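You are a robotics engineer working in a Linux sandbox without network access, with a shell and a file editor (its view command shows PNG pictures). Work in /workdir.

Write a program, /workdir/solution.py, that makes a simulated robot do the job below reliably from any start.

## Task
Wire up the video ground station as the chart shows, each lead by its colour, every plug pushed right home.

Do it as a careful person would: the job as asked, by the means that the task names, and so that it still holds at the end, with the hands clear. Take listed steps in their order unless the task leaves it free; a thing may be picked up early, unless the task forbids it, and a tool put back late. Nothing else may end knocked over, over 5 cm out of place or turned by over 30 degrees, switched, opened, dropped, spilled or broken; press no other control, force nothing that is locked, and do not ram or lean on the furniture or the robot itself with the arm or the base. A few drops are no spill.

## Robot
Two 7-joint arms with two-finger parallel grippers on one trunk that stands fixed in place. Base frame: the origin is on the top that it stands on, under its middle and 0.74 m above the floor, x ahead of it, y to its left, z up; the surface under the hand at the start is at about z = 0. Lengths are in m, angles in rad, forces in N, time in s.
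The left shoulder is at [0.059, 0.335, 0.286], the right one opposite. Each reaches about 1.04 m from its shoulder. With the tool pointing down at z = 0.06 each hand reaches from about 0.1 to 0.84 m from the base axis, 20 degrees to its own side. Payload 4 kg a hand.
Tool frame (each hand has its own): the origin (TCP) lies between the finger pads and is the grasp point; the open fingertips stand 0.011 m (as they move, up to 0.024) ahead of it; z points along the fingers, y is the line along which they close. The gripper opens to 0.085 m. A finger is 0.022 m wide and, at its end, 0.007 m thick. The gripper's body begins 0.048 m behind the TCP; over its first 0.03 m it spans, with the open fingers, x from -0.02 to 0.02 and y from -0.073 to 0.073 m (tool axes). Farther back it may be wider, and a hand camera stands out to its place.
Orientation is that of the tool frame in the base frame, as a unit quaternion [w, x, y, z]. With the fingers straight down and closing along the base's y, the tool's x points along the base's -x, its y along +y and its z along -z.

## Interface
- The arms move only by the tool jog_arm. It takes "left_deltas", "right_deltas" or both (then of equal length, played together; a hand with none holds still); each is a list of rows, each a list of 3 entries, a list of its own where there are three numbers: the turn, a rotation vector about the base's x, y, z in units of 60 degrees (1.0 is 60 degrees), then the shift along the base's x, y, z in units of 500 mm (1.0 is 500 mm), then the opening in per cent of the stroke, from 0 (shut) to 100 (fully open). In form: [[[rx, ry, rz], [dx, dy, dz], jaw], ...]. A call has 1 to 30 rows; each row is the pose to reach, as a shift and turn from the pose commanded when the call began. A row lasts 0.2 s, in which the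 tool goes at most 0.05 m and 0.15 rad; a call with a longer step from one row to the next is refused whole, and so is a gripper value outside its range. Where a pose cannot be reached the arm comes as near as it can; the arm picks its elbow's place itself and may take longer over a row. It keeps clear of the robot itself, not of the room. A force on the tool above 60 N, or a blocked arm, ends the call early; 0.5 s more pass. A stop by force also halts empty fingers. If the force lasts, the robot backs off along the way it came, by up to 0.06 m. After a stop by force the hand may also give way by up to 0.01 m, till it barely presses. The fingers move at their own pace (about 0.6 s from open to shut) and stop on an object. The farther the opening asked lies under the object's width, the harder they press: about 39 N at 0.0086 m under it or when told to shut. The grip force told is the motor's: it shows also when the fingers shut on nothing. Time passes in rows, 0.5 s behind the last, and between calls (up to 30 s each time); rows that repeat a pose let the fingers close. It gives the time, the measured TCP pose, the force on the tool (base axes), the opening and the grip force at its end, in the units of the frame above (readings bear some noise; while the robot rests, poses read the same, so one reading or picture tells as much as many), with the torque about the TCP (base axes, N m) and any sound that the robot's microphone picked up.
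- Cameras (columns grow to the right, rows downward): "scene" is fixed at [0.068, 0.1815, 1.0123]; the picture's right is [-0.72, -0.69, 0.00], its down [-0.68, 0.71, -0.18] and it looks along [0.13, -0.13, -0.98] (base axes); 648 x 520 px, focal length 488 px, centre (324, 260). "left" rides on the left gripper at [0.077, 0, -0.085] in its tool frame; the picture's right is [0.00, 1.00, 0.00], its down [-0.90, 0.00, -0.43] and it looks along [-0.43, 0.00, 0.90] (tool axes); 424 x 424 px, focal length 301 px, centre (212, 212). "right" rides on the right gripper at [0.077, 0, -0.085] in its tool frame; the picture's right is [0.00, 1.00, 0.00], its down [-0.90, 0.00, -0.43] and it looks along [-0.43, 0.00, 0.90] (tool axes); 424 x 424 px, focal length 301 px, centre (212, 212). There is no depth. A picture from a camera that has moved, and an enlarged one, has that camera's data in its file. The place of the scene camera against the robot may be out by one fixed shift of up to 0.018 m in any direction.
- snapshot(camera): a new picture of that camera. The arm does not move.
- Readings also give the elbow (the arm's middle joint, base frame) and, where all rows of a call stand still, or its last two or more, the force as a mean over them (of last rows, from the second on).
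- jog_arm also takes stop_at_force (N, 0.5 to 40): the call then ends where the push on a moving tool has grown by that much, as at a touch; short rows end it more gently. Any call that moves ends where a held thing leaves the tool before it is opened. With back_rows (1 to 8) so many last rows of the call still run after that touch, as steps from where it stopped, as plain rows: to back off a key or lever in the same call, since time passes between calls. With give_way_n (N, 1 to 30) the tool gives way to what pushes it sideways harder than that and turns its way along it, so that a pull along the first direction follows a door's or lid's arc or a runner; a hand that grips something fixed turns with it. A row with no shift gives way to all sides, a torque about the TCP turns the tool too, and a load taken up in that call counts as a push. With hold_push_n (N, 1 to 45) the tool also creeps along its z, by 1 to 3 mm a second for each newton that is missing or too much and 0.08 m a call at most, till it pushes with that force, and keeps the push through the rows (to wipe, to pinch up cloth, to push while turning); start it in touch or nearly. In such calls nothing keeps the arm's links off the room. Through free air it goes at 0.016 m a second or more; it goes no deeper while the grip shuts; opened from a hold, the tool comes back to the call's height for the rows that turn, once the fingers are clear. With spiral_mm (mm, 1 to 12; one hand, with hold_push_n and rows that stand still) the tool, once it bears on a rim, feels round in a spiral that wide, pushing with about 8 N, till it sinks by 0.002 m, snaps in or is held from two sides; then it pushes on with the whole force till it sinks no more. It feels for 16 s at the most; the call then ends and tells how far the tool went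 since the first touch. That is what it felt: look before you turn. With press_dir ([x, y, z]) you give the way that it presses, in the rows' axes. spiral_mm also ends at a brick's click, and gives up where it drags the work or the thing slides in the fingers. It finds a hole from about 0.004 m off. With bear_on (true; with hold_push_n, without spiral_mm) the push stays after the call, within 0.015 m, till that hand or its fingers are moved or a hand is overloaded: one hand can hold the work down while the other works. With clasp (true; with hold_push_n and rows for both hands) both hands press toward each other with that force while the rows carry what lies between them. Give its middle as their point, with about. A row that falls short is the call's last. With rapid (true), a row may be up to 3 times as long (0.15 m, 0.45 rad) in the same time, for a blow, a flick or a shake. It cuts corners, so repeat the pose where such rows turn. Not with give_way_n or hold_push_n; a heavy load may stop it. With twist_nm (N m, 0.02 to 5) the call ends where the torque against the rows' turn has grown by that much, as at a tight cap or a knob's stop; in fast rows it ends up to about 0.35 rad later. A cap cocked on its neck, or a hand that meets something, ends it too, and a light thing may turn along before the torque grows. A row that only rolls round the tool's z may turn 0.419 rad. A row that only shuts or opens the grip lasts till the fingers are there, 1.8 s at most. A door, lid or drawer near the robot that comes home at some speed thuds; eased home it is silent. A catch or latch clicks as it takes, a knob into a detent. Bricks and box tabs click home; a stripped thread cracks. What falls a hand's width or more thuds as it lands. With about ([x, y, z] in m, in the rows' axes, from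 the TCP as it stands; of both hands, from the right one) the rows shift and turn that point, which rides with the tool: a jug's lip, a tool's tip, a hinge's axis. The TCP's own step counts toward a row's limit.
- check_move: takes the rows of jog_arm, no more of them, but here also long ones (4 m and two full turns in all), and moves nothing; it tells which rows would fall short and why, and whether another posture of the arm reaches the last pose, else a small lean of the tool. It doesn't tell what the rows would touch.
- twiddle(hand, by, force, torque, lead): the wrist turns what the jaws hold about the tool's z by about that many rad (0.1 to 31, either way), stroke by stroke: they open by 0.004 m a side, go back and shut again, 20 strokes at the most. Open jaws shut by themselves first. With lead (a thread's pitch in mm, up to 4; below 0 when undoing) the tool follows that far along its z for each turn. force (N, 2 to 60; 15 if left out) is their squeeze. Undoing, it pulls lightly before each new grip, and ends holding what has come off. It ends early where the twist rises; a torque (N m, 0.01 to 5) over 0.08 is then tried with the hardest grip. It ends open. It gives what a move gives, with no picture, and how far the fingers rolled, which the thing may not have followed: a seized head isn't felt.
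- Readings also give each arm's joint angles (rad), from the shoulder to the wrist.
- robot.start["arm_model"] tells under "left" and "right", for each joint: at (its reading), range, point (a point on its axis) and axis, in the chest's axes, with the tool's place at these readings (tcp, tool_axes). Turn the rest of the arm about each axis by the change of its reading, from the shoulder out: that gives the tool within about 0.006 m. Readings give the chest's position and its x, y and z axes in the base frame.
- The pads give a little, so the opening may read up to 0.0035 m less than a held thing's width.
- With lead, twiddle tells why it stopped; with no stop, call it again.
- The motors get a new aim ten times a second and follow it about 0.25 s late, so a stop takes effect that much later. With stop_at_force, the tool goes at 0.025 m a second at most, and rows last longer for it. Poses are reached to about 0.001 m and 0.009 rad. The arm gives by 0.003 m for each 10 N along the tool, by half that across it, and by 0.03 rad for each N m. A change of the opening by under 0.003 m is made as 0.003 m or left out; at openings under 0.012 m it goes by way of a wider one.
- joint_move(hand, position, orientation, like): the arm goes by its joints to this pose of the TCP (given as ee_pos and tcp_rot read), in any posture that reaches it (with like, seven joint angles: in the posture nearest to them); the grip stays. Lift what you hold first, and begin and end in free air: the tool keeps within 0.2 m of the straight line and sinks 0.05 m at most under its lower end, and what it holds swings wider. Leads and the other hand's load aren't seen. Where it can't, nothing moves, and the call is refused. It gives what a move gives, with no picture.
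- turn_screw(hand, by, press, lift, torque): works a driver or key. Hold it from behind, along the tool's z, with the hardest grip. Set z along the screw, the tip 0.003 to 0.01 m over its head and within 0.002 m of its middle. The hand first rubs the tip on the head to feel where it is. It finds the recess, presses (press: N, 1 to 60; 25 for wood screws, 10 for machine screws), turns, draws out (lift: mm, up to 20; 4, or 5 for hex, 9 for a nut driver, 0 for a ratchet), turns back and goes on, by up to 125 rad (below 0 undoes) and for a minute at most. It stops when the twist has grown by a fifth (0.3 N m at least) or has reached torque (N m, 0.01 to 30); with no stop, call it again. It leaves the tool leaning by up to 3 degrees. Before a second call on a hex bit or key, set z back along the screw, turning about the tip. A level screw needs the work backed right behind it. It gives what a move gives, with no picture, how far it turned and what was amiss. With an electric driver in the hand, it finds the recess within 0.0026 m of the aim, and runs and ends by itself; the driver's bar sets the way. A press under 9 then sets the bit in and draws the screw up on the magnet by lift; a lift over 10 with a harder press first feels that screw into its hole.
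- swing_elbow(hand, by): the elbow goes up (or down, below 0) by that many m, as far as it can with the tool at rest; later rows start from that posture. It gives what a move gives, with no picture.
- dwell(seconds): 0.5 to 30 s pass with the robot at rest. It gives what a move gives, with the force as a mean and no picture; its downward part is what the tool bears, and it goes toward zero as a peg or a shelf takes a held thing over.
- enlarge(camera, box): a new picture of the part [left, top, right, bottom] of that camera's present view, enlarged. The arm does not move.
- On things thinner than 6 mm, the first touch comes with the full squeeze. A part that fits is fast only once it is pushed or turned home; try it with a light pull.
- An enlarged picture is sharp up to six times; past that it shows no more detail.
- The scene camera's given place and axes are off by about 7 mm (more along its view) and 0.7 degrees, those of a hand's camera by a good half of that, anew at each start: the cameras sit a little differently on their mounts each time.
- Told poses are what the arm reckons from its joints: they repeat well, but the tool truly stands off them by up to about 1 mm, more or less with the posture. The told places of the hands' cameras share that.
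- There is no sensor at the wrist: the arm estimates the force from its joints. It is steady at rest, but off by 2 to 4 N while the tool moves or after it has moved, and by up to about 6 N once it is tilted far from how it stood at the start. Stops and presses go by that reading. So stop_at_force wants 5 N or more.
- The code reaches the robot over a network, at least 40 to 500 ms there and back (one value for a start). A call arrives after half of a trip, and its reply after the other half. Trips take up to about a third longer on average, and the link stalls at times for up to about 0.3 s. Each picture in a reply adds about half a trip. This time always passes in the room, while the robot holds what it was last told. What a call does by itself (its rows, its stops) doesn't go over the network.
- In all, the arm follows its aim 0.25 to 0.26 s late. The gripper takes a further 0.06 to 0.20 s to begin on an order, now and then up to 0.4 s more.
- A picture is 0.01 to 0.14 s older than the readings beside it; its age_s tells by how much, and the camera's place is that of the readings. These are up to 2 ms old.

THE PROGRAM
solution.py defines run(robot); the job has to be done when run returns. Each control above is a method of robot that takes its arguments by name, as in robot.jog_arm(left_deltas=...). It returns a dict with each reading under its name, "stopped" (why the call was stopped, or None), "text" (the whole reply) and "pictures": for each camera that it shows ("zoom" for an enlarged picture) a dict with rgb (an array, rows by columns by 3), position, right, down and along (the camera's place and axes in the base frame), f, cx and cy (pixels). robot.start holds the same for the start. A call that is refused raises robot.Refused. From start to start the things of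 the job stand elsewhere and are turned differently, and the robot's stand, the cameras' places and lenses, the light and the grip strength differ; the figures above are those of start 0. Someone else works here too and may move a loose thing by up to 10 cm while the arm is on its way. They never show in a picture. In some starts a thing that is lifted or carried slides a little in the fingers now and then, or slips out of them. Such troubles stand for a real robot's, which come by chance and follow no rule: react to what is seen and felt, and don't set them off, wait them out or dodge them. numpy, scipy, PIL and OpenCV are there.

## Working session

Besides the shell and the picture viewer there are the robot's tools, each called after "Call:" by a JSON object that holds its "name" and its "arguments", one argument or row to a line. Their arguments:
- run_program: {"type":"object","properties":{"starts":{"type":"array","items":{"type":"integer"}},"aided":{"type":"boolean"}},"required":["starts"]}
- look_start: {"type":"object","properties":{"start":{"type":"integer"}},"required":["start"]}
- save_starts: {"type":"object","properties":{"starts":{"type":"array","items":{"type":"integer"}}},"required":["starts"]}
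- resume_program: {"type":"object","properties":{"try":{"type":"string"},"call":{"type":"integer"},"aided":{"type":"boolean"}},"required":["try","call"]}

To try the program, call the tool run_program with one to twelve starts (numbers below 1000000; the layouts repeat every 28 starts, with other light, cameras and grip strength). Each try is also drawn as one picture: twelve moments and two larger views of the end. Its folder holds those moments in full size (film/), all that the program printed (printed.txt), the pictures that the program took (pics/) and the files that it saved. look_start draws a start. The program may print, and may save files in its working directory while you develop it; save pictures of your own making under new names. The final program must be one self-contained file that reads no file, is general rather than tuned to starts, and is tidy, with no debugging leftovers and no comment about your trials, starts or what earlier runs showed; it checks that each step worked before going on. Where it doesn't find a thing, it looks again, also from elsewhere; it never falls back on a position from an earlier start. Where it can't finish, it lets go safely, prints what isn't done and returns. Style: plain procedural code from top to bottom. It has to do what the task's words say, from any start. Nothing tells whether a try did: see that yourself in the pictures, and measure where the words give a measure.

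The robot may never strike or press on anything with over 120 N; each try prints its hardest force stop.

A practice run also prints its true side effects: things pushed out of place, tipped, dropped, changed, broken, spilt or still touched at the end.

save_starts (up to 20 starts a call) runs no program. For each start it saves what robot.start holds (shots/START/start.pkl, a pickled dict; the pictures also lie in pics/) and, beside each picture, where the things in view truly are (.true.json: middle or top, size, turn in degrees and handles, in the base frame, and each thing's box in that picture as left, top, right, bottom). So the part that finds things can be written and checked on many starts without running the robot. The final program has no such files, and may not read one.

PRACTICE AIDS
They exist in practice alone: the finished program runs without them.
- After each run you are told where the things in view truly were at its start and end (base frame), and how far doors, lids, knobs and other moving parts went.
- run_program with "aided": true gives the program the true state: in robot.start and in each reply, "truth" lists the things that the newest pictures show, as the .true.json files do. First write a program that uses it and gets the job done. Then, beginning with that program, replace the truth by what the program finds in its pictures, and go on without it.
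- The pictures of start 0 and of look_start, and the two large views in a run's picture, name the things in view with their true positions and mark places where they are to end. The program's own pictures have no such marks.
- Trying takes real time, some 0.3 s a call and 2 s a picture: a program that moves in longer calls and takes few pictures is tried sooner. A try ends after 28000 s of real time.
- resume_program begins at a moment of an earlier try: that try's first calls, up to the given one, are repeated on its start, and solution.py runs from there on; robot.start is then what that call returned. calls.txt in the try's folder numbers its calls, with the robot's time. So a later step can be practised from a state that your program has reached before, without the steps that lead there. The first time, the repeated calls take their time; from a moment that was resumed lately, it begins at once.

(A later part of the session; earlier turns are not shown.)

Call:
{"name": "run_program", "arguments": {
  "starts": [0,4,7,10,13,17,24,26],
  "aided": true
}}

```text
start 0: the program ran to its end; ended at 702 s after 426 calls; force stops 0; side effects: none; picture: runs/013_start0/film.png
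truly, at the start (base frame, m): white power lead middle [0.249, 0.396, 0.003]; white power plug middle [0.339, 0.367, 0.006], turned -123.0 degrees; white power plug middle [0.312, 0.325, 0.006], turned -123.0 degrees; green video lead middle [0.114, 0.078, 0.003]; green video plug middle [0.201, 0.173, 0.006], turned -54.0 degrees; green video plug middle [0.225, 0.121, 0.006], turned -52.0 degrees; orange power lead middle [0.203, -0.017, 0.004]; orange power plug middle [0.306, -0.006, 0.006], turned -95.0 degrees; orange power plug middle [0.298, -0.056, 0.006], turned -101.0 degrees; red power lead middle [0.194, -0.149, 0.002]; red power plug middle [0.316, -0.139, 0.006], turned -94.0 degrees; red power plug middle [0.307, -0.188, 0.006], turned -100.0 degrees; yellow video lead middle [0.262, -0.251, 0.003]; yellow video plug middle [0.358, -0.24, 0.006], turned -99.0 degrees; yellow video plug middle [0.35, -0.29, 0.006], turned -99.0 degrees; wiring chart middle [0.586, 0.06, 0.133], turned -90.0 degrees
truly, at the end (base frame, m): white power lead middle [0.29, 0.026, 0.024]; white power plug middle [0.376, 0.082, 0.048], turned -90.0 degrees; white power plug middle [0.376, -0.03, 0.048], turned -90.0 degrees; green video lead middle [0.267, -0.019, 0.016]; green video plug middle [0.379, 0.125, 0.048], turned -90.0 degrees; green video plug middle [0.378, -0.16, 0.048], turned -91.0 degrees; orange power lead middle [0.267, -0.082, 0.016]; orange power plug middle [0.374, -0.072, 0.048], turned -93.0 degrees; orange power plug middle [0.324, -0.197, 0.006], turned -122.0 degrees; red power lead middle [0.275, 0.113, 0.017]; red power plug middle [0.376, 0.282, 0.049], turned -90.0 degrees; red power plug middle [0.376, 0.013, 0.048], turned -90.0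 degrees; yellow video lead middle [0.306, 0.195, 0.028]; yellow video plug middle [0.379, 0.238, 0.048], turned -90.0 degrees; yellow video plug middle [0.379, 0.168, 0.048], turned -90.0 degrees
real time 1013 calls 426 troubles 0

start 4: the program ran to its end; ended at 977 s after 570 calls; force stops 0; side effects: none; picture: runs/013_start4/film.png
truly, at the start (base frame, m): white power lead middle [0.214, 0.332, 0.003]; white power plug middle [0.287, 0.392, 0.006], turned -66.0 degrees; white power plug middle [0.307, 0.346, 0.006], turned -66.0 degrees; green video lead middle [0.144, 0.142, 0.002]; green video plug middle [0.261, 0.182, 0.006], turned -83.0 degrees; green video plug middle [0.267, 0.132, 0.006], turned -83.0 degrees; orange power lead middle [0.223, -0.059, 0.004]; orange power plug middle [0.285, 0.019, 0.006], turned -55.0 degrees; orange power plug middle [0.315, -0.012, 0.006], turned -46.0 degrees; red power lead middle [0.24, -0.098, 0.002]; red power plug middle [0.356, -0.064, 0.006], turned -85.0 degrees; red power plug middle [0.359, -0.114, 0.006], turned -86.0 degrees; yellow video lead middle [0.239, -0.157, 0.005]; yellow video plug middle [0.336, -0.165, 0.006], turned -108.0 degrees; yellow video plug middle [0.317, -0.211, 0.006], turned -110.0 degrees; wiring chart middle [0.586, 0.06, 0.133], turned -90.0 degrees
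truly, at the end (base frame, m): white power lead middle [0.301, 0.056, 0.021]; white power plug middle [0.376, 0.083, 0.048], turned -92.0 degrees; white power plug middle [0.376, -0.03, 0.047], turned -91.0 degrees; green video lead middle [0.315, 0.045, 0.034]; green video plug middle [0.378, 0.125, 0.048], turned -90.0 degrees; green video plug middle [0.377, -0.16, 0.048], turned -91.0 degrees; orange power lead middle [0.25, 0.211, 0.01]; orange power plug middle [0.236, 0.203, 0.006], turned 100.0 degrees; orange power plug middle [0.263, 0.072, 0.01], turned -26.0 degrees; red power lead middle [0.265, 0.146, 0.021]; red power plug middle [0.376, 0.282, 0.048], turned -90.0 degrees; red power plug middle [0.376, 0.013, 0.048], turned -91.0 degrees; yellow video lead middle [0.292, 0.207, 0.026]; yellow video plug middle [0.378, 0.238, 0.048], turned -90.0 degrees; yellow video plug middle [0.378, 0.168, 0.048], turned -90.0 degrees
real time 1453 calls 570 troubles 2

start 7: the program ran to its end; ended at 1555 s after 845 calls; force stops 0; side effects: none; picture: runs/013_start7/film.png
truly, at the start (base frame, m): white power lead middle [0.177, 0.356, 0.003]; white power plug middle [0.266, 0.385, 0.006], turned -87.0 degrees; white power plug middle [0.269, 0.335, 0.006], turned -87.0 degrees; green video lead middle [0.192, 0.165, 0.002]; green video plug middle [0.315, 0.152, 0.006], turned -108.0 degrees; green video plug middle [0.3, 0.104, 0.006], turned -108.0 degrees; orange power lead middle [0.186, 0.007, 0.004]; orange power plug middle [0.296, 0.034, 0.006], turned -87.0 degrees; orange power plug middle [0.277, -0.024, 0.006], turned -90.0 degrees; red power lead middle [0.172, -0.111, 0.002]; red power plug middle [0.278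, -0.061, 0.006], turned -80.0 degrees; red power plug middle [0.297, -0.107, 0.006], turned -77.0 degrees; yellow video lead middle [0.235, -0.259, 0.003]; yellow video plug middle [0.327, -0.233, 0.006], turned -89.0 degrees; yellow video plug middle [0.328, -0.283, 0.006], turned -89.0 degrees; wiring chart middle [0.585, 0.09, 0.133], turned -90.0 degrees
truly, at the end (base frame, m): white power lead middle [0.29, 0.026, 0.024]; white power plug middle [0.376, 0.082, 0.048], turned -90.0 degrees; white power plug middle [0.376, -0.03, 0.048], turned -90.0 degrees; green video lead middle [0.278, 0.023, 0.021]; green video plug middle [0.378, 0.125, 0.048], turned -90.0 degrees; green video plug middle [0.378, -0.16, 0.048], turned -90.0 degrees; orange power lead middle [0.289, -0.106, 0.029]; orange power plug middle [0.376, -0.073, 0.048], turned -91.0 degrees; orange power plug middle [0.376, -0.205, 0.048], turned -91.0 degrees; red power lead middle [0.281, 0.097, 0.023]; red power plug middle [0.373, 0.281, 0.048], turned -86.0 degrees; red power plug middle [0.375, 0.012, 0.048], turned -87.0 degrees; yellow video lead middle [0.286, 0.113, 0.027]; yellow video plug middle [0.378, 0.238, 0.048], turned -89.0 degrees; yellow video plug middle [0.263, -0.057, 0.008], turned -173.0 degrees
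Not done: the yellow lead is not in the socket recorder AV IN
real time 1931 calls 845 troubles 35

start 10: the program ran to its end; ended at 682 s after 376 calls; force stops 0; side effects: none; picture: runs/013_start10/film.png
truly, at the start (base frame, m): white power lead middle [0.344, 0.395, 0.003]; white power plug middle [0.439, 0.397, 0.006], turned -104.0 degrees; white power plug middle [0.426, 0.349, 0.006], turned -104.0 degrees; green video lead middle [0.218, 0.164, 0.002]; green video plug middle [0.334, 0.191, 0.006], turned -85.0 degrees; green video plug middle [0.341, 0.143, 0.006], turned -95.0 degrees; orange power lead middle [0.201, 0.02, 0.002]; orange power plug middle [0.301, 0.038, 0.006], turned -93.0 degrees; orange power plug middle [0.3, -0.012, 0.006], turned -97.0 degrees; red power lead middle [0.195, -0.112, 0.002]; red power plug middle [0.316, -0.117, 0.006], turned -104.0 degrees; red power plug middle [0.304, -0.165, 0.006], turned -104.0 degrees; yellow video plug middle [0.312, -0.304, 0.006], turned -73.0 degrees; yellow video plug middle [0.327, -0.352, 0.006], turned -73.0 degrees; wiring chart middle [0.586, 0.06, 0.133], turned -90.0 degrees; solder reel middle [0.625, -0.34, 0.013], turned -120.0 degrees
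truly, at the end (base frame, m): white power lead middle [0.29, 0.027, 0.024]; white power plug middle [0.376, 0.082, 0.048], turned -90.0 degrees; white power plug middle [0.376, -0.03, 0.048], turned -90.0 degrees; green video lead middle [0.27, 0.003, 0.015]; green video plug middle [0.378, 0.125, 0.048], turned -90.0 degrees; green video plug middle [0.378, -0.16, 0.048], turned -90.0 degrees; orange power lead middle [0.282, -0.117, 0.024]; orange power plug middle [0.375, -0.072, 0.048], turned -93.0 degrees; orange power plug middle [0.375, -0.204, 0.048], turned -94.0 degrees; red power lead middle [0.27, 0.116, 0.016]; red power plug middle [0.376, 0.282, 0.049], turned -90.0 degrees; red power plug middle [0.376, 0.013, 0.048], turned -90.0 degrees; yellow video lead middle [0.287, 0.215, 0.026]; yellow video plug middle [0.378, 0.238, 0.048], turned -90.0 degrees; yellow video plug middle [0.378, 0.168, 0.048], turned -90.0 degrees
real time 970 calls 376 troubles 0

start 13: the program ran to its end; ended at 937 s after 587 calls; force stops 0; side effects: none; picture: runs/013_start13/film.png
truly, at the start (base frame, m): white power lead middle [0.177, 0.396, 0.003]; white power plug middle [0.271, 0.402, 0.006], turned -102.0 degrees; white power plug middle [0.261, 0.353, 0.006], turned -102.0 degrees; green video lead middle [0.231, 0.218, 0.002]; green video plug middle [0.354, 0.22, 0.006], turned -101.0 degrees; green video plug middle [0.345, 0.171, 0.006], turned -101.0 degrees; orange power lead middle [0.224, 0.002, 0.002]; orange power plug middle [0.321, 0.034, 0.006], turned -89.0 degrees; orange power plug middle [0.325, -0.016, 0.006], turned -85.0 degrees; red power lead middle [0.197, -0.03, 0.004]; red power plug middle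 [0.308, -0.071, 0.006], turned -109.0 degrees; red power plug middle [0.287, -0.113, 0.006], turned -116.0 degrees; yellow video lead middle [0.105, -0.15, 0.003]; yellow video plug middle [0.199, -0.127, 0.006], turned -92.0 degrees; yellow video plug middle [0.198, -0.177, 0.006], turned -92.0 degrees; wiring chart middle [0.585, -0.015, 0.133], turned -90.0 degrees
truly, at the end (base frame, m): white power lead middle [0.267, 0.007, 0.016]; white power plug middle [0.323, 0.09, 0.007], turned -45.0 degrees; white power plug middle [0.376, -0.03, 0.048], turned -91.0 degrees; green video lead middle [0.268, 0.002, 0.018]; green video plug middle [0.378, 0.125, 0.048], turned -90.0 degrees; green video plug middle [0.378, -0.16, 0.048], turned -90.0 degrees; orange power lead middle [0.322, -0.173, 0.035]; orange power plug middle [0.376, -0.073, 0.048], turned -90.0 degrees; orange power plug middle [0.376, -0.205, 0.048], turned -90.0 degrees; red power lead middle [0.268, 0.13, 0.018]; red power plug middle [0.376, 0.013, 0.048], turned 90.0 degrees; red power plug middle [0.376, 0.282, 0.048], turned 90.0 degrees; yellow video lead middle [0.288, 0.202, 0.027]; yellow video plug middle [0.379, 0.238, 0.048], turned -90.0 degrees; yellow video plug middle [0.378, 0.168, 0.048], turned -90.0 degrees
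real time 1403 calls 587 troubles 1

start 17: the program ran to its end; ended at 880 s after 438 calls; force stops 0; side effects: none; picture: runs/013_start17/film.png
truly, at the start (base frame, m): white power lead middle [0.273, 0.395, 0.003]; white power plug middle [0.366, 0.379, 0.006], turned -116.0 degrees; white power plug middle [0.345, 0.333, 0.006], turned -116.0 degrees; green video lead middle [0.216, 0.173, 0.003]; green video plug middle [0.323, 0.235, 0.006], turned -72.0 degrees; green video plug middle [0.339, 0.188, 0.006], turned -72.0 degrees; orange power lead middle [0.196, 0.071, 0.003]; orange power plug middle [0.297, 0.091, 0.006], turned -93.0 degrees; orange power plug middle [0.295, 0.041, 0.006], turned -93.0 degrees; red power lead middle [0.175, -0.09, 0.002]; red power plug middle [0.296, -0.102, 0.006], turned -107.0 degrees; red power plug middle [0.281, -0.149, 0.006], turned -107.0 degrees; yellow video lead middle [0.196, -0.31, 0.003]; yellow video plug middle [0.281, -0.265, 0.006], turned -77.0 degrees; yellow video plug middle [0.292, -0.314, 0.006], turned -77.0 degrees; wiring chart middle [0.586, 0.054, 0.133], turned -91.0 degrees
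truly, at the end (base frame, m): white power lead middle [0.304, 0.033, 0.072]; white power plug middle [0.376, 0.082, 0.048], turned -90.0 degrees; white power plug middle [0.376, -0.029, 0.048], turned 123.0 degrees; green video lead middle [0.305, 0.013, 0.03]; green video plug middle [0.379, 0.125, 0.048], turned 90.0 degrees; green video plug middle [0.378, -0.16, 0.048], turned 89.0 degrees; orange power lead middle [0.253, -0.089, 0.015]; orange power plug middle [0.235, 0.085, 0.006], turned 4.0 degrees; orange power plug middle [0.374, -0.204, 0.048], turned -94.0 degrees; red power lead middle [0.265, 0.138, 0.016]; red power plug middle [0.376, 0.282, 0.048], turned -90.0 degrees; red power plug middle [0.376, 0.013, 0.048], turned -90.0 degrees; yellow video lead middle [0.289, 0.199, 0.025]; yellow video plug middle [0.379, 0.238, 0.048], turned -90.0 degrees; yellow video plug middle [0.379, 0.168, 0.048], turned -90.0 degrees
real time 1239 calls 438 troubles 0

start 24: the program ran to its end; ended at 1222 s after 792 calls; force stops 0; side effects: none; picture: runs/013_start24/film.png
truly, at the start (base frame, m): white power lead middle [0.268, 0.343, 0.003]; white power plug middle [0.359, 0.368, 0.006], turned -90.0 degrees; white power plug middle [0.359, 0.318, 0.006], turned -90.0 degrees; green video lead middle [0.169, 0.1, 0.003]; green video plug middle [0.274, 0.166, 0.006], turned -70.0 degrees; green video plug middle [0.292, 0.119, 0.006], turned -69.0 degrees; orange power lead middle [0.205, 0.066, 0.002]; orange power plug middle [0.316, 0.073, 0.006], turned -100.0 degrees; orange power plug middle [0.286, 0.008, 0.006], turned -104.0 degrees; red power lead middle [0.217, -0.114, 0.002]; red power plug middle [0.333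, -0.08, 0.006], turned -86.0 degrees; red power plug middle [0.337, -0.13, 0.006], turned -86.0 degrees; yellow video lead middle [0.228, -0.269, 0.003]; yellow video plug middle [0.322, -0.289, 0.006], turned -118.0 degrees; yellow video plug middle [0.299, -0.334, 0.006], turned -117.0 degrees; wiring chart middle [0.586, 0.06, 0.133], turned -90.0 degrees
truly, at the end (base frame, m): white power lead middle [0.29, 0.028, 0.023]; white power plug middle [0.376, 0.082, 0.048], turned -90.0 degrees; white power plug middle [0.376, -0.03, 0.048], turned -90.0 degrees; green video lead middle [0.279, 0.021, 0.022]; green video plug middle [0.379, 0.125, 0.048], turned -90.0 degrees; green video plug middle [0.378, -0.16, 0.048], turned -90.0 degrees; orange power lead middle [0.29, -0.103, 0.026]; orange power plug middle [0.376, -0.072, 0.048], turned -93.0 degrees; orange power plug middle [0.376, -0.204, 0.048], turned -93.0 degrees; red power lead middle [0.27, 0.128, 0.016]; red power plug middle [0.376, 0.282, 0.048], turned -89.0 degrees; red power plug middle [0.376, 0.013, 0.048], turned -90.0 degrees; yellow video lead middle [0.283, 0.116, 0.028]; yellow video plug middle [0.379, 0.238, 0.048], turned -90.0 degrees; yellow video plug middle [0.262, -0.052, 0.007], turned -179.0 degrees
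Not done: the yellow lead is not in the socket recorder AV IN
real time 1708 calls 792 troubles 31

start 26: the program ran to its end; ended at 1332 s after 676 calls; force stops 0; side effects: none; picture: runs/013_start26/film.png
truly, at the start (base frame, m): white power lead middle [0.262, 0.41, 0.003]; white power plug middle [0.346, 0.451, 0.006], turned -79.0 degrees; white power plug middle [0.356, 0.402, 0.006], turned -79.0 degrees; green video lead middle [0.119, 0.171, 0.003]; green video plug middle [0.213, 0.251, 0.006], turned -60.0 degrees; green video plug middle [0.238, 0.208, 0.006], turned -62.0 degrees; orange power lead middle [0.206, 0.099, 0.002]; orange power plug middle [0.301, 0.139, 0.006], turned -82.0 degrees; orange power plug middle [0.309, 0.089, 0.006], turned -82.0 degrees; red power lead middle [0.195, -0.029, 0.002]; red power plug middle [0.299, 0.034, 0.006], turned -71.0 degrees; red power plug middle [0.315, -0.013, 0.006], turned -71.0 degrees; yellow video lead middle [0.211, -0.22, 0.003]; yellow video plug middle [0.275, -0.148, 0.006], turned -57.0 degrees; yellow video plug middle [0.302, -0.19, 0.006], turned -57.0 degrees; wiring chart middle [0.536, 0.11, 0.133], turned -90.0 degrees
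truly, at the end (base frame, m): white power lead middle [0.24, 0.081, 0.022]; white power plug middle [0.326, 0.132, 0.048], turned -90.0 degrees; white power plug middle [0.326, 0.019, 0.048], turned -89.0 degrees; green video lead middle [0.234, 0.07, 0.025]; green video plug middle [0.329, 0.175, 0.048], turned -90.0 degrees; green video plug middle [0.328, -0.11, 0.048], turned -90.0 degrees; orange power lead middle [0.242, -0.046, 0.031]; orange power plug middle [0.326, -0.023, 0.048], turned -90.0 degrees; orange power plug middle [0.324, -0.154, 0.048], turned -94.0 degrees; red power lead middle [0.233, 0.15, 0.02]; red power plug middle [0.324, 0.331, 0.048], turned -87.0 degrees; red power plug middle [0.326, 0.063, 0.048], turned -89.0 degrees; yellow video lead middle [0.124, 0.084, 0.012]; yellow video plug middle [0.172, 0.213, 0.006], turned -41.0 degrees; yellow video plug middle [0.227, 0.032, 0.024], turned -61.0 degrees
Not done: the yellow lead is not in the socket receiver AV OUT
Not done: the yellow lead is not in the socket recorder AV IN
real time 1787 calls 676 troubles 24
```

```bash
cd /workdir && ls && wc -l src/*.py && cat src/a_head.py src/b_plan.py
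```

```text
D.pkl
__pycache__
build.sh
calls.py
data.py
dev.py
e0.pkl
ev1.py
ev2.py
ev3.py
ev4.py
ik0.py
jl.py
lg.py
lib0.py
m1.py
m2.py
m3.py
mont.py
pics
reach.py
reach2.py
runs
sh.sh
shots
sim0.py
solution.py
src
start0
sub.py
t1.py
v
vw.py
  119 src/a_head.py
  117 src/b_plan.py
  103 src/c_move.py
  179 src/d_cam.py
  149 src/e_plug.py
  141 src/f_find.py
  375 src/g_act.py
   52 src/y_data.py
   43 src/z_dev.py
 1278 total
"""Wire up the video ground station: ten plugs, each found, picked up and pushed home.

A tool pose is [x, y, z, yaw, tilt, roll] in the base frame. With all angles zero the fingers point
down and the hand camera is on the robot's side; tilt swings the fingertips forward, roll to the left.
The station frame lies on the table under the socket faces, x into the sockets and y to the left.
"""
import itertools

import cv2
import numpy as np
from scipy.optimize import least_squares
from scipy.spatial.transform import Rotation

HANDS = ("left", "right")
UP = np.array([0.0, 0.0, 1.0])

# The sockets from left to right, and the two that the chart joins with each lead.
SOCKET_NAMES = ("receiver 9 V", "receiver AV OUT", "recorder AV IN", "recorder AV OUT", "recorder 5 V",
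                "hub 9 V", "hub 5 V", "hub 12 V", "monitor AV IN", "monitor 12 V")
SOCKETS = np.array([[0.0, y, 0.048] for y in
                    (0.282, 0.238, 0.168, 0.125, 0.082, 0.013, -0.030, -0.073, -0.160, -0.205)])
VIDEO_SOCKETS = (1, 2, 3, 8)
WIRING = {"orange": (7, 9), "white": (4, 6), "red": (0, 5), "green": (3, 8), "yellow": (1, 2)}

# Each lead against the table: the logarithms of red over green, green over blue and (scaled) of the brightness;
# and a mix of red, green and blue in which its edges stand out.
LEAD_TINTS = {"green": (-0.95, 0.25, 0.1), "red": (0.72, -0.19, 0.27), "orange": (0.3, 0.45, 0.33),
              "white": (-0.23, -0.24, 0.4), "yellow": (-0.17, 0.7, 0.33)}
LEAD_CONTRASTS = {"green": (-1, 1, 0), "red": (1, -1, 0), "orange": (1, -0.1, -0.9), "white": (-0.6, 0, 1),
                  "yellow": (0.3, 0.7, -1)}
CONE = (0.0045, 0.003)
SURVEY_PLACES = ((-0.12, 0.03), (-0.09, 0.3), (-0.11, -0.24), (-0.01, 0.36), (-0.22, 0.2), (-0.22, -0.15))

# Keep-out boxes as x, y and z ranges: round the station in its frame, round the robot in the base frame.
STATION_BOXES = np.array([
    [[0.000, 0.075], [0.211, 0.309], [0.0, 0.086]],     # receiver
    [[0.000, 0.075], [0.056, 0.194], [0.0, 0.086]],     # recorder
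    [[0.000, 0.075], [-0.099, 0.039], [0.0, 0.097]],    # hub
    [[0.000, 0.055], [-0.293, -0.117], [0.0, 0.200]],   # monitor
    [[-0.008, 0.085], [-0.315, 0.330], [0.0, 0.014]],   # board
    [[0.040, 0.076], [0.205, 0.311], [0.0, 0.167]],     # antennas
    [[0.130, 0.300], [-0.300, 0.330], [0.0, 0.270]],    # chart
    [[-0.210, 0.300], [-0.800, -0.372], [0.0, 0.055]],  # the work next door
    [[0.280, 1.000], [-2.000, 2.000], [-1.0, 2.000]],   # back wall
    [[-2.000, 2.000], [0.450, 1.000], [-1.0, 2.000]]])  # side wall
SEATED_BOX = np.array([[-0.045, 0.0], [-0.006, 0.006], [-0.006, 0.006]])
ROBOT_BOXES = np.array([
    [[-0.10, 0.07], [-0.06, 0.06], [0.0, 0.11]],        # foot of the mast
    [[-0.06, 0.025], [-0.025, 0.025], [0.0, 1.10]],     # mast
    [[0.00, 0.11], [0.28, 0.385], [0.0, 0.30]],         # arm bases
    [[0.00, 0.11], [-0.385, -0.28], [0.0, 0.30]]])

# The hand as balls (x, y, z, radius) in the tool frame: fingers, knuckles, body, camera and wrist.
HAND_BALLS = np.array(
    [[x, s * y, z, r] for s in (-1, 1) for x, y, z, r in
     [(0, 0.016, 0.013, 0.009), (0, 0.022, -0.005, 0.013), (0, 0.035, -0.025, 0.017), (0, 0.047, -0.05, 0.02),
      (0, 0.035, -0.075, 0.022), (-0.043, 0.012, -0.093, 0.014), (-0.043, 0.012, -0.11, 0.014),
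      (0.082, 0.008, -0.1, 0.022), (0.058, 0.027, -0.15, 0.024)]]
    + [[0, 0, -0.11, 0.039], [0, 0, -0.14, 0.039], [0, 0, -0.18, 0.045], [0, 0, -0.23, 0.047]])
CAMERA_IN_TOOL = np.array([0.077, 0.0, -0.085])
FINGERTIP = 0.0235
OPEN, SHUT = 25, 0
HOME = np.array([0.5, 0.2, -0.3, 1.6, 0.1, 1.35, 2.3])
PARKED = np.array([0.0, 0.0, 0.0, 0.6, 0.0, 1.7, 2.8])


class Trouble(Exception):
    """A step did not work out."""


# ---------------------------------------------------------------- geometry

def turn(axis, angle):
    """Rotation matrices about x, y or z."""
    vector = np.asarray(angle, float)[..., None] * np.eye(3)["xyz".index(axis)]
    return Rotation.from_rotvec(vector.reshape(-1, 3)).as_matrix().reshape(vector.shape[:-1] + (3, 3))


def tool_axes(pose):
    pose = np.asarray(pose)
    return turn("z", pose[..., 3]) @ turn("x", pose[..., 5]) @ turn("y", np.pi - pose[..., 4])


def wrap(angle):
    return (angle + np.pi) % (2 * np.pi) - np.pi


def moved(pose, shift):
    return np.r_[pose[:3] + shift, pose[3:]]


def to_base(station, points):
    """Station-frame points in the base frame; a station is [x, y, z, yaw]."""
    return np.asarray(points) @ turn("z", station[3]).T + station[:3]


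def to_station(station, points):
    return (np.asarray(points) - station[:3]) @ turn("z", station[3])


def box_distance(points, boxes):
    """Distance from each point to the nearest box, negative inside it."""
    outside = np.abs(points[..., None, :] - boxes.mean(2)) - (boxes[..., 1] - boxes[..., 0]) / 2
    return (np.linalg.norm(np.maximum(outside, 0), axis=-1) + np.minimum(outside.max(-1), 0)).min(-1)


def free_space(job, points):
    """Distance from each point to the station with its seated plugs, the room and the robot's stand."""
    boxes = np.concatenate([STATION_BOXES, SOCKETS[list(job["seated"]), :, None] + SEATED_BOX])
    return np.minimum(box_distance(to_station(job["station"], points), boxes), box_distance(points, ROBOT_BOXES))


def aim(target, distance, ahead, yaw, tilt, roll=0.0):
    """The pose whose camera sees the target at this distance, by the angle 'ahead' in front of the tool's z."""
    angles = np.array([yaw, tilt, roll])
    in_tool = CAMERA_IN_TOOL + distance * np.array([-np.sin(ahead), 0, np.cos(ahead)])
    return np.r_[target - tool_axes(np.r_[0, 0, 0, angles]) @ in_tool, angles]


# ---------------------------------------------------------------- arm model and planning

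def forward(job, hand, joints):
    """For rows of joint angles: TCP, tool axes, and a point and the direction of each joint's axis."""
    model = job["model"][hand]
    rotation = np.tile(np.eye(3), (len(joints), 1, 1))
    shift = np.tile(job["chest"], (len(joints), 1))
    points, axes = [], []
    for point, axis, angle in zip(np.array(model["point"]), np.array(model["axis"]), (joints - model["at"]).T):
        points.append(rotation @ point + shift)
        axes.append(rotation @ axis)
        rotation = rotation @ Rotation.from_rotvec(np.outer(angle, axis / np.linalg.norm(axis))).as_matrix()
        shift = points[-1] - rotation @ point
    return (rotation @ model["tcp"] + shift, rotation @ np.transpose(model["tool_axes"]),
            np.stack(points, 1), np.stack(axes, 1))


def step_towards(job, hand, joints, poses):
    """The smallest change of the joints toward the poses, as the arm's controller makes it, and the error before."""
    tcp, axes, points, directions = forward(job, hand, joints)
    jacobian = np.concatenate([np.cross(directions, tcp[:, None] - points), directions], 2)
    spin = Rotation.from_matrix(tool_axes(poses) @ axes.transpose(0, 2, 1)).as_rotvec()
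    error = np.hstack([poses[:, :3] - tcp, spin])
    normal = jacobian.transpose(0, 2, 1) @ jacobian + 1e-5 * np.eye(6)
    change = (jacobian @ np.linalg.solve(normal, error[..., None]))[..., 0]
    change /= np.maximum(1, np.abs(change).max(1, keepdims=True) / 0.4)
    return joints + change, np.linalg.norm(error, axis=1)


def strain(job, hand, joints, leeway=0.0):
    """How near each posture is to a joint limit or an obstacle: 0 is easy, 1 or more is not allowed."""
    tcp, axes, points, _ = forward(job, hand, joints)
    shoulder, elbow, wrist = points[:, 1], points[:, 3], points[:, 5]
    links = [shoulder + (elbow - shoulder) * k for k in (0.4, 0.6, 0.8, 1.0)]
    links += [elbow + (wrist - elbow) * k for k in (0.25, 0.5, 0.75, 1.0)]
    links = np.stack(links, 1)
    balls = tcp[:, None] + HAND_BALLS[:, :3] @ axes.transpose(0, 2, 1)
    hand_gap = (free_space(job, balls) - HAND_BALLS[:, 3]).min(1) - leeway
    link_gap = free_space(job, links).min(1) - 0.055
    table_gap = (balls[..., 2] - HAND_BALLS[:, 3])[:, HAND_BALLS[:, 2] < 0].min(1)
    limits = np.array(job["model"][hand]["range"])
    margin = np.minimum(joints - limits[:, 0], limits[:, 1] - joints).min(1)
    margin = np.minimum(margin, joints[:, 3] - 0.25)
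    return np.max([(0.012 - hand_gap) / 0.01, (0.05 - link_gap) / 0.04, (0.012 - table_gap) / 0.01,
                   (0.3 - margin) / 0.21, np.zeros(len(joints))], 0)


def path_strain(job, hand, joints, paths):
    """The worst strain when the arm, from these postures, follows these paths of poses."""
    worst = np.zeros(len(joints))
    for leg in range(1, paths.shape[1]):
        way = paths[:, leg] - paths[:, leg - 1]
        count = int(max(np.abs(way[:, :3]).max() / 0.025, np.abs(way[:, 3:]).max() / 0.12)) + 1
        for k in range(1, count + 1):
            live = np.flatnonzero(worst < 1)
            if not len(live):
                return worst
            poses = paths[live, leg - 1] + way[live] * k / count
            joints = joints.copy()
            for _ in range(2):
                joints[live], error = step_towards(job, hand, joints[live], poses)
            worst[live] = np.max([worst[live], strain(job, hand, joints[live]), error > 0.03], 0)
    return worst


def swing_strain(job, hand, start, ends):
    """The worst strain on the straight way in joint space, with the fingers well above the table."""
    worst = np.zeros(len(ends))
    for k in np.linspace(0.05, 0.95, 19):
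        joints = start + (ends - start) * k
        low = forward(job, hand, joints)[0][:, 2] < 0.09
        worst = np.max([worst, strain(job, hand, joints, min(0.016, 0.08 * k)), low], 0)
    return worst


def postures(job, hand, poses):
    """Joint angles that reach the poses with the elbow in various places, and the pose that each belongs to."""
    side = 1 if hand == "right" else -1
    leans = np.array([-1.3, -0.8, -0.35, 0.1, 0.6, 1.2])
    which = np.repeat(np.arange(len(poses)), len(leans))
    lean = np.tile(leans, len(poses)) * side
    shoulder = job["chest"] + job["model"][hand]["point"][1]
    wrist = (poses[:, :3] - 0.309 * tool_axes(poses)[..., 2] - shoulder)[which]
    heading = np.arctan2(wrist[:, 1], wrist[:, 0])
    joints = np.tile([0.0, 0.45, 0.0, 1.7, 0.0, 1.0, 0.0], (len(which), 1))
    joints[:, 0], joints[:, 2] = side * (heading + lean), side * lean
    joints[:, 6] = np.pi + side * (poses[which, 3] - heading)
    for _ in range(16):
        joints, error = step_towards(job, hand, joints, poses[which])
    return wrap(joints[error < 0.002]), which[error < 0.002]


def plan(job, paths, costs, hands=HANDS):
    """The cheapest way to follow one of the paths: (index of the path, hand, postures to swing through)."""
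    paths, costs = np.array(paths), np.array(costs, float)
    best, best_cost = None, np.inf
    for hand in hands if len(paths) else ():
        joints, which = postures(job, hand, paths[:, 0])
        roomy = strain(job, hand, joints, 0.018) < 1
        if not roomy.any():
            continue
        joints, which = joints[roomy], which[roomy]
        worst = np.maximum(strain(job, hand, joints, 0.018), path_strain(job, hand, joints, paths[which]))
        joints, which, worst = joints[worst < 1], which[worst < 1], worst[worst < 1]
        if not len(which):
            continue
        now = job["joints"][hand]
        direct = swing_strain(job, hand, now, joints) < 1
        by_home = (swing_strain(job, hand, HOME, joints) < 1) & (swing_strain(job, hand, now, HOME[None]) < 1)
        cost = costs[which] + worst ** 2 + 0.03 * np.abs(joints - now).sum(1) + 0.15 * (hand != job["hand"])
        cost += np.where(direct, 0, np.where(by_home, 0.2, np.inf))
        k = cost.argmin()
        if cost[k] < best_cost:
            best, best_cost = (which[k], hand, [joints[k]] if direct[k] else [HOME, joints[k]]), cost[k]
    return best
```

```bash
cd /workdir && cat src/c_move.py src/d_cam.py
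```

```text
# ---------------------------------------------------------------- moving

def note(job, reply):
    """Keep the readings of a reply."""
    job["reply"] = reply
    job["doubt"] |= "pop" in str(reply.get("heard"))
    job["joints"] = {hand: np.array(reply[hand + "_joint angles"]) for hand in HANDS}
    return reply


def reading(job, name):
    return np.array(job["reply"][job["hand"] + "_" + name])


def measured(job):
    """The working hand's measured pose, with its yaw taken near the commanded one."""
    axes = Rotation.from_quat(np.roll(reading(job, "tcp_rot"), -1)).as_matrix() @ turn("y", np.pi)
    yaw, roll, pitch = Rotation.from_matrix(axes).as_euler("ZXY")
    return np.r_[reading(job, "ee_pos"), job["pose"][3] + wrap(yaw - job["pose"][3]), -pitch, roll]


def move(job, *poses, jaw=None, step=0.04, **options):
    """Take the working hand through the poses; returns the last reply, also where a touch ends the move."""
    job["jaw"] = job["jaw"] if jaw is None else jaw
    rows, last = [], job["pose"]
    for pose in poses:
        way = pose - last
        count = int(max(np.linalg.norm(way[:3]) / step, np.abs(way[3:]).sum() / 0.11)) + 1
        rows += [last + way * k / count for k in range(1, count + 1)]
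        last = pose
    for first in range(0, len(rows), 26):
        start, part = job["pose"], np.array(rows[first:first + 26])
        spins = Rotation.from_matrix(tool_axes(part) @ tool_axes(start).T).as_rotvec() / np.radians(60)
        deltas = [[spin.tolist(), shift.tolist(), job["jaw"]] for spin, shift in zip(spins, (part - start)[:, :3] / 0.5)]
        reply = note(job, job["robot"].jog_arm(**{job["hand"] + "_deltas": deltas}, **options))
        job["pose"] = part[-1]
        if reply["stopped"]:
            job["pose"] = measured(job)
            break
    return reply


def travel(job, *poses, **options):
    """A move through free air, which has to arrive."""
    reply = move(job, *poses, **options)
    job["pose"] = measured(job)
    if reply["stopped"] or np.linalg.norm(job["pose"][:3] - poses[-1][:3]) > 0.02:
        raise Trouble(reply["stopped"] or "the hand fell short of its goal")


def settle(job, pose):
    """Travel to the pose, and make up for what the arm lacks there."""
    for _ in range(3):
        travel(job, pose, step=0.015)
        if np.abs((job["pose"] - pose) * [1, 1, 1, 0.08, 0.08, 0.05]).max() < 0.0006:
            break


def swing(job, goal):
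    """Take the working arm to a posture along a straight line in joint space."""
    hand = job["hand"]
    start = job["joints"][hand]
    count = int(np.abs(goal - start)[:6].max() / 1.0) + 1
    for k in range(1, count + 1):
        joints = start + (goal - start) * k / count
        tcp, axes, _, _ = forward(job, hand, joints[None])
        quaternion = np.roll(Rotation.from_matrix(axes[0]).as_quat(), 1)
        reply = note(job, job["robot"].joint_move(hand=hand, position=tcp[0].tolist(),
                                                  orientation=quaternion.tolist(), like=joints.tolist()))
        job["pose"] = measured(job)
        if reply["stopped"]:
            raise Trouble(reply["stopped"])


def park(job):
    """Fold the working arm up, out of the other's way."""
    hand = job["hand"]
    now = job["joints"][hand]
    goal = PARKED.copy()
    goal[6] = np.round(now[6] / PARKED[6]) * PARKED[6]
    if swing_strain(job, hand, now, goal[None])[0] >= 1:
        swing(job, HOME)
        goal = PARKED
    swing(job, goal)


def begin_path(job, paths, costs, hands=HANDS):
    """Bring a hand to the first pose of the best path that it can follow; returns that path's index, or None."""
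    found = plan(job, paths, costs, hands)
    if found is None:
        return None
    index, hand, stops = found
    if hand != job["hand"]:
        park(job)
        job["hand"] = hand
    for joints in stops:
        swing(job, joints)
    job["pose"] = np.array(paths[index][0])
    job["pose"] = measured(job)
    job["station"] = job["stations"].get(hand, job["station"])
    return index


# ---------------------------------------------------------------- pictures

def remount(picture, error):
    """The picture as a view, with the camera's place corrected by the error of its mount."""
    axes = np.column_stack([picture["right"], picture["down"], picture["along"]])
    return {"rgb": picture["rgb"], "f": picture["f"], "centre": np.array([picture["cx"], picture["cy"]]),
            "position": picture["position"] + axes @ error[:3],
            "axes": axes @ Rotation.from_rotvec(error[3:6]).as_matrix()}


def project(view, points):
    local = (np.asarray(points) - view["position"]) @ view["axes"]
    return view["centre"] + view["f"] * local[..., :2] / np.maximum(local[..., 2:], 1e-3)


def sample(view, image, points, outside=0):
    """An image's values where a two-dimensional array of points appears in the view."""
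    pixels = (project(view, points) - 0.5).astype(np.float32)
    return cv2.remap(image, pixels[..., 0], pixels[..., 1], cv2.INTER_LINEAR, borderValue=outside)


def grid(origin, across, down, columns, rows):
    return origin + np.arange(columns)[:, None] * across + np.arange(rows)[:, None, None] * down


def raw_picture(job):
    return job["robot"].snapshot(camera=job["hand"])["pictures"][job["hand"]]


def as_view(job, picture):
    return dict(remount(picture, job["mounts"][job["hand"]]), table=job["cameras"][job["hand"]]["table"])


def look(job):
    return as_view(job, raw_picture(job))


def look_closely(job, point, radius):
    """An enlarged view of what lies within the radius round the point."""
    pose = measured(job)
    local = (point - pose[:3]) @ tool_axes(pose)
    camera = job["cameras"][job["hand"]]
    size = camera["rgb"].shape[0]
    half = np.clip(camera["f"] * radius / np.linalg.norm(local - camera["position"]), size / 12, size / 2)
    centre = np.clip(project(camera, local), half, size - half)
    box = [int(value) for value in np.r_[centre - half, centre - half + int(2 * half)]]
    box[2:] = [box[0] + int(2 * half), box[1] + int(2 * half)]
    return as_view(job, job["robot"].enlarge(camera=job["hand"], box=box)["pictures"]["zoom"])


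def table_colour(job, views):
    """The usual colour of the table in front of the station."""
    points = grid(np.array([-0.25, -0.3, 0]), np.array([0.004, 0, 0]), np.array([0, 0.004, 0]), 58, 170)
    colours = np.vstack([sample(view, view["rgb"], to_base(job["station"], points)).reshape(-1, 3) for view in views])
    return np.median(colours[colours.min(1) > 15], 0)


# ---------------------------------------------------------------- the station

def socket_match(view, station, index, reach):
    """Where a socket appears near its expected place, and how well it matches."""
    pitch = 0.0003
    half = 36 if index in VIDEO_SOCKETS else 18
    radius = np.hypot(*np.mgrid[-half:half + 1, -half:half + 1]) * pitch
    side = half + int(reach / pitch)
    corner = SOCKETS[index] + np.array([0, 1, 1]) * side * pitch
    face = grid(corner, np.array([0, -pitch, 0]), np.array([0, 0, -pitch]), 2 * side + 1, 2 * side + 1)
    patch = sample(view, view["rgb"].astype(np.float32), to_base(station, face))
    if index in VIDEO_SOCKETS:
        image, shape = patch[..., 1] - patch[..., 2], (radius < 0.008) & (radius > 0.0025)
    else:
        image, shape = patch.mean(2), np.abs(radius - 0.0036) < 0.0005
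    scores = cv2.matchTemplate(image, cv2.GaussianBlur(shape.astype(np.float32), (0, 0), 2), cv2.TM_CCOEFF_NORMED)
    _, score, _, (column, row) = cv2.minMaxLoc(scores)
    inside = 0 < min(row, column) and max(row, column) < len(scores) - 1
    return project(view, to_base(station, face[row + half, column + half])), score * inside


def socket_sightings(view, station, reach):
    """(socket, pixel) for each socket that is plainly seen."""
    sightings = []
    for index, pixel in enumerate(project(view, to_base(station, SOCKETS))):
        if np.all(np.abs(pixel - view["centre"]) < view["centre"] - 15):
            pixel, score = socket_match(view, station, index, reach)
            if score > (0.8 if index in VIDEO_SOCKETS else 0.62):
                sightings.append((index, pixel))
    return sightings


def guess_station(view):
    """The station pose that puts its four yellow video sockets on yellow spots of the view."""
    rgb = view["rgb"].astype(np.float32)
    yellow = np.minimum(rgb[..., 0], rgb[..., 1]) - rgb[..., 2]
    spots = np.sqrt(np.maximum(cv2.GaussianBlur(yellow, (0, 0), 2.5) - cv2.GaussianBlur(yellow, (0, 0), 8), 0))
    origins = grid(np.array([0.26, -0.15, 0.0]), np.array([0.002, 0, 0]), np.array([0, 0.002, 0]), 150, 200)
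    guesses = []
    for yaw in np.arange(-0.2, 0.201, 0.01):
        score = sum(sample(view, spots, origins + turn("z", yaw) @ SOCKETS[index]) for index in VIDEO_SOCKETS)
        guesses.append((score.max(), np.r_[origins[np.unravel_index(score.argmax(), score.shape)], yaw]))
    guesses.sort(key=lambda guess: -guess[0])
    return max((station for _, station in guesses[:12]), key=lambda station: len(socket_sightings(view, station, 0.005)))


def adjust(pictures, station, reach):
    """Fit the camera's mount and the station's pose to the sockets in the pictures; also how many fit."""
    values = np.r_[np.zeros(6), station]
    for reach in (reach, 0.004):
        seen = [socket_sightings(remount(picture, values), values[6:], reach) for picture in pictures]

        def residuals(values):
            sockets = to_base(values[6:], SOCKETS)
            errors = [project(remount(picture, values), sockets[index]) - pixel
                      for picture, sightings in zip(pictures, seen) for index, pixel in sightings]
            priors = np.r_[values[:3] / 0.012, values[3:6] / 0.02, values[8] / 0.001, (values[6:] - station) / 0.1]
            return np.concatenate([priors] + errors)

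        fit = least_squares(residuals, values, loss="soft_l1", f_scale=0.5, x_scale=0.001)
        values = fit.x
    return values[:6], values[6:], int((np.linalg.norm(fit.fun[11:].reshape(-1, 2), axis=1) < 1.2).sum())


def find_station(job):
    """Look ahead from above the table's near edge until the row of sockets is recognised."""
    for y in (0.1, -0.05, 0.2):
        paths = [[aim(np.array([0.41, y, 0.05]), 0.44, 0.38, 0.0, tilt)] for tilt in (0.35, 0.25, 0.15)]
        if begin_path(job, paths, [0, 0.3, 0.6]) is None:
            continue
        picture = raw_picture(job)
        _, station, count = adjust([picture], guess_station(remount(picture, np.zeros(6))), 0.006)
        if count >= 4:
            job["station"] = station
            return
    raise Trouble("the ground station was not found")


def calibrate(job, hand):
    """Measure the station and the camera's mount with this hand, from several directions."""
    station, pictures = job["station"], []
    side = 1 if hand == "left" else -1
    for y, yaw, distance in ((0.15, 0.0, 0.24), (0.05, 0.65, 0.27), (0.05, -0.6, 0.27), (-0.1, 0.0, 0.26),
                             (0.1, 0.3, 0.3), (0.0, -0.3, 0.3), (0.2, 0.0, 0.34)):
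        options = list(itertools.product((0.35, 0.2, 0.05), (0.0, -0.06 * side, -0.12 * side)))
        paths = [[aim(to_base(station, [0, y + aside, 0.048]), distance, 0.38, station[3] + yaw, tilt)]
                 for tilt, aside in options]
        if begin_path(job, paths, [2 * (0.35 - tilt) + 4 * abs(aside) for tilt, aside in options], [hand]) is not None:
            pictures.append(raw_picture(job))
        if len(pictures) >= 4:
            mount, fitted, count = adjust(pictures, station, 0.012)
            if count >= 14:
                job["mounts"][hand], job["stations"][hand], job["station"] = mount, fitted, fitted
                pose = measured(job)
                camera = remount(pictures[-1], mount)
                camera["position"] = (camera["position"] - pose[:3]) @ tool_axes(pose)
                camera["axes"] = tool_axes(pose).T @ camera["axes"]
                camera["table"] = table_colour(job, [remount(picture, mount) for picture in pictures])
                job["cameras"][hand] = camera
                return
    raise Trouble("the " + hand + " camera could not make out the sockets")


def set_up(job):
    """Park the left arm, find the station and calibrate both hands on it."""
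    rows = [[[0, 0, 0], [0, 0, 0], OPEN]]
    note(job, job["robot"].jog_arm(left_deltas=rows, right_deltas=rows))
    park(job)
    job["hand"] = "right"
    find_station(job)
    for hand in ("right", "left"):
        calibrate(job, hand)


def new_job(robot):
    job = {"robot": robot, "model": robot.start["arm_model"], "chest": np.array(robot.start["chest position"]),
           "hand": "left", "pose": np.zeros(6), "jaw": OPEN, "mounts": {}, "cameras": {}, "stations": {},
           "station": np.array([0.36, 0.1, 0.0, 0.0]), "seated": {}, "doubt": False, "retreat": []}
    note(job, robot.start)
    return job
```

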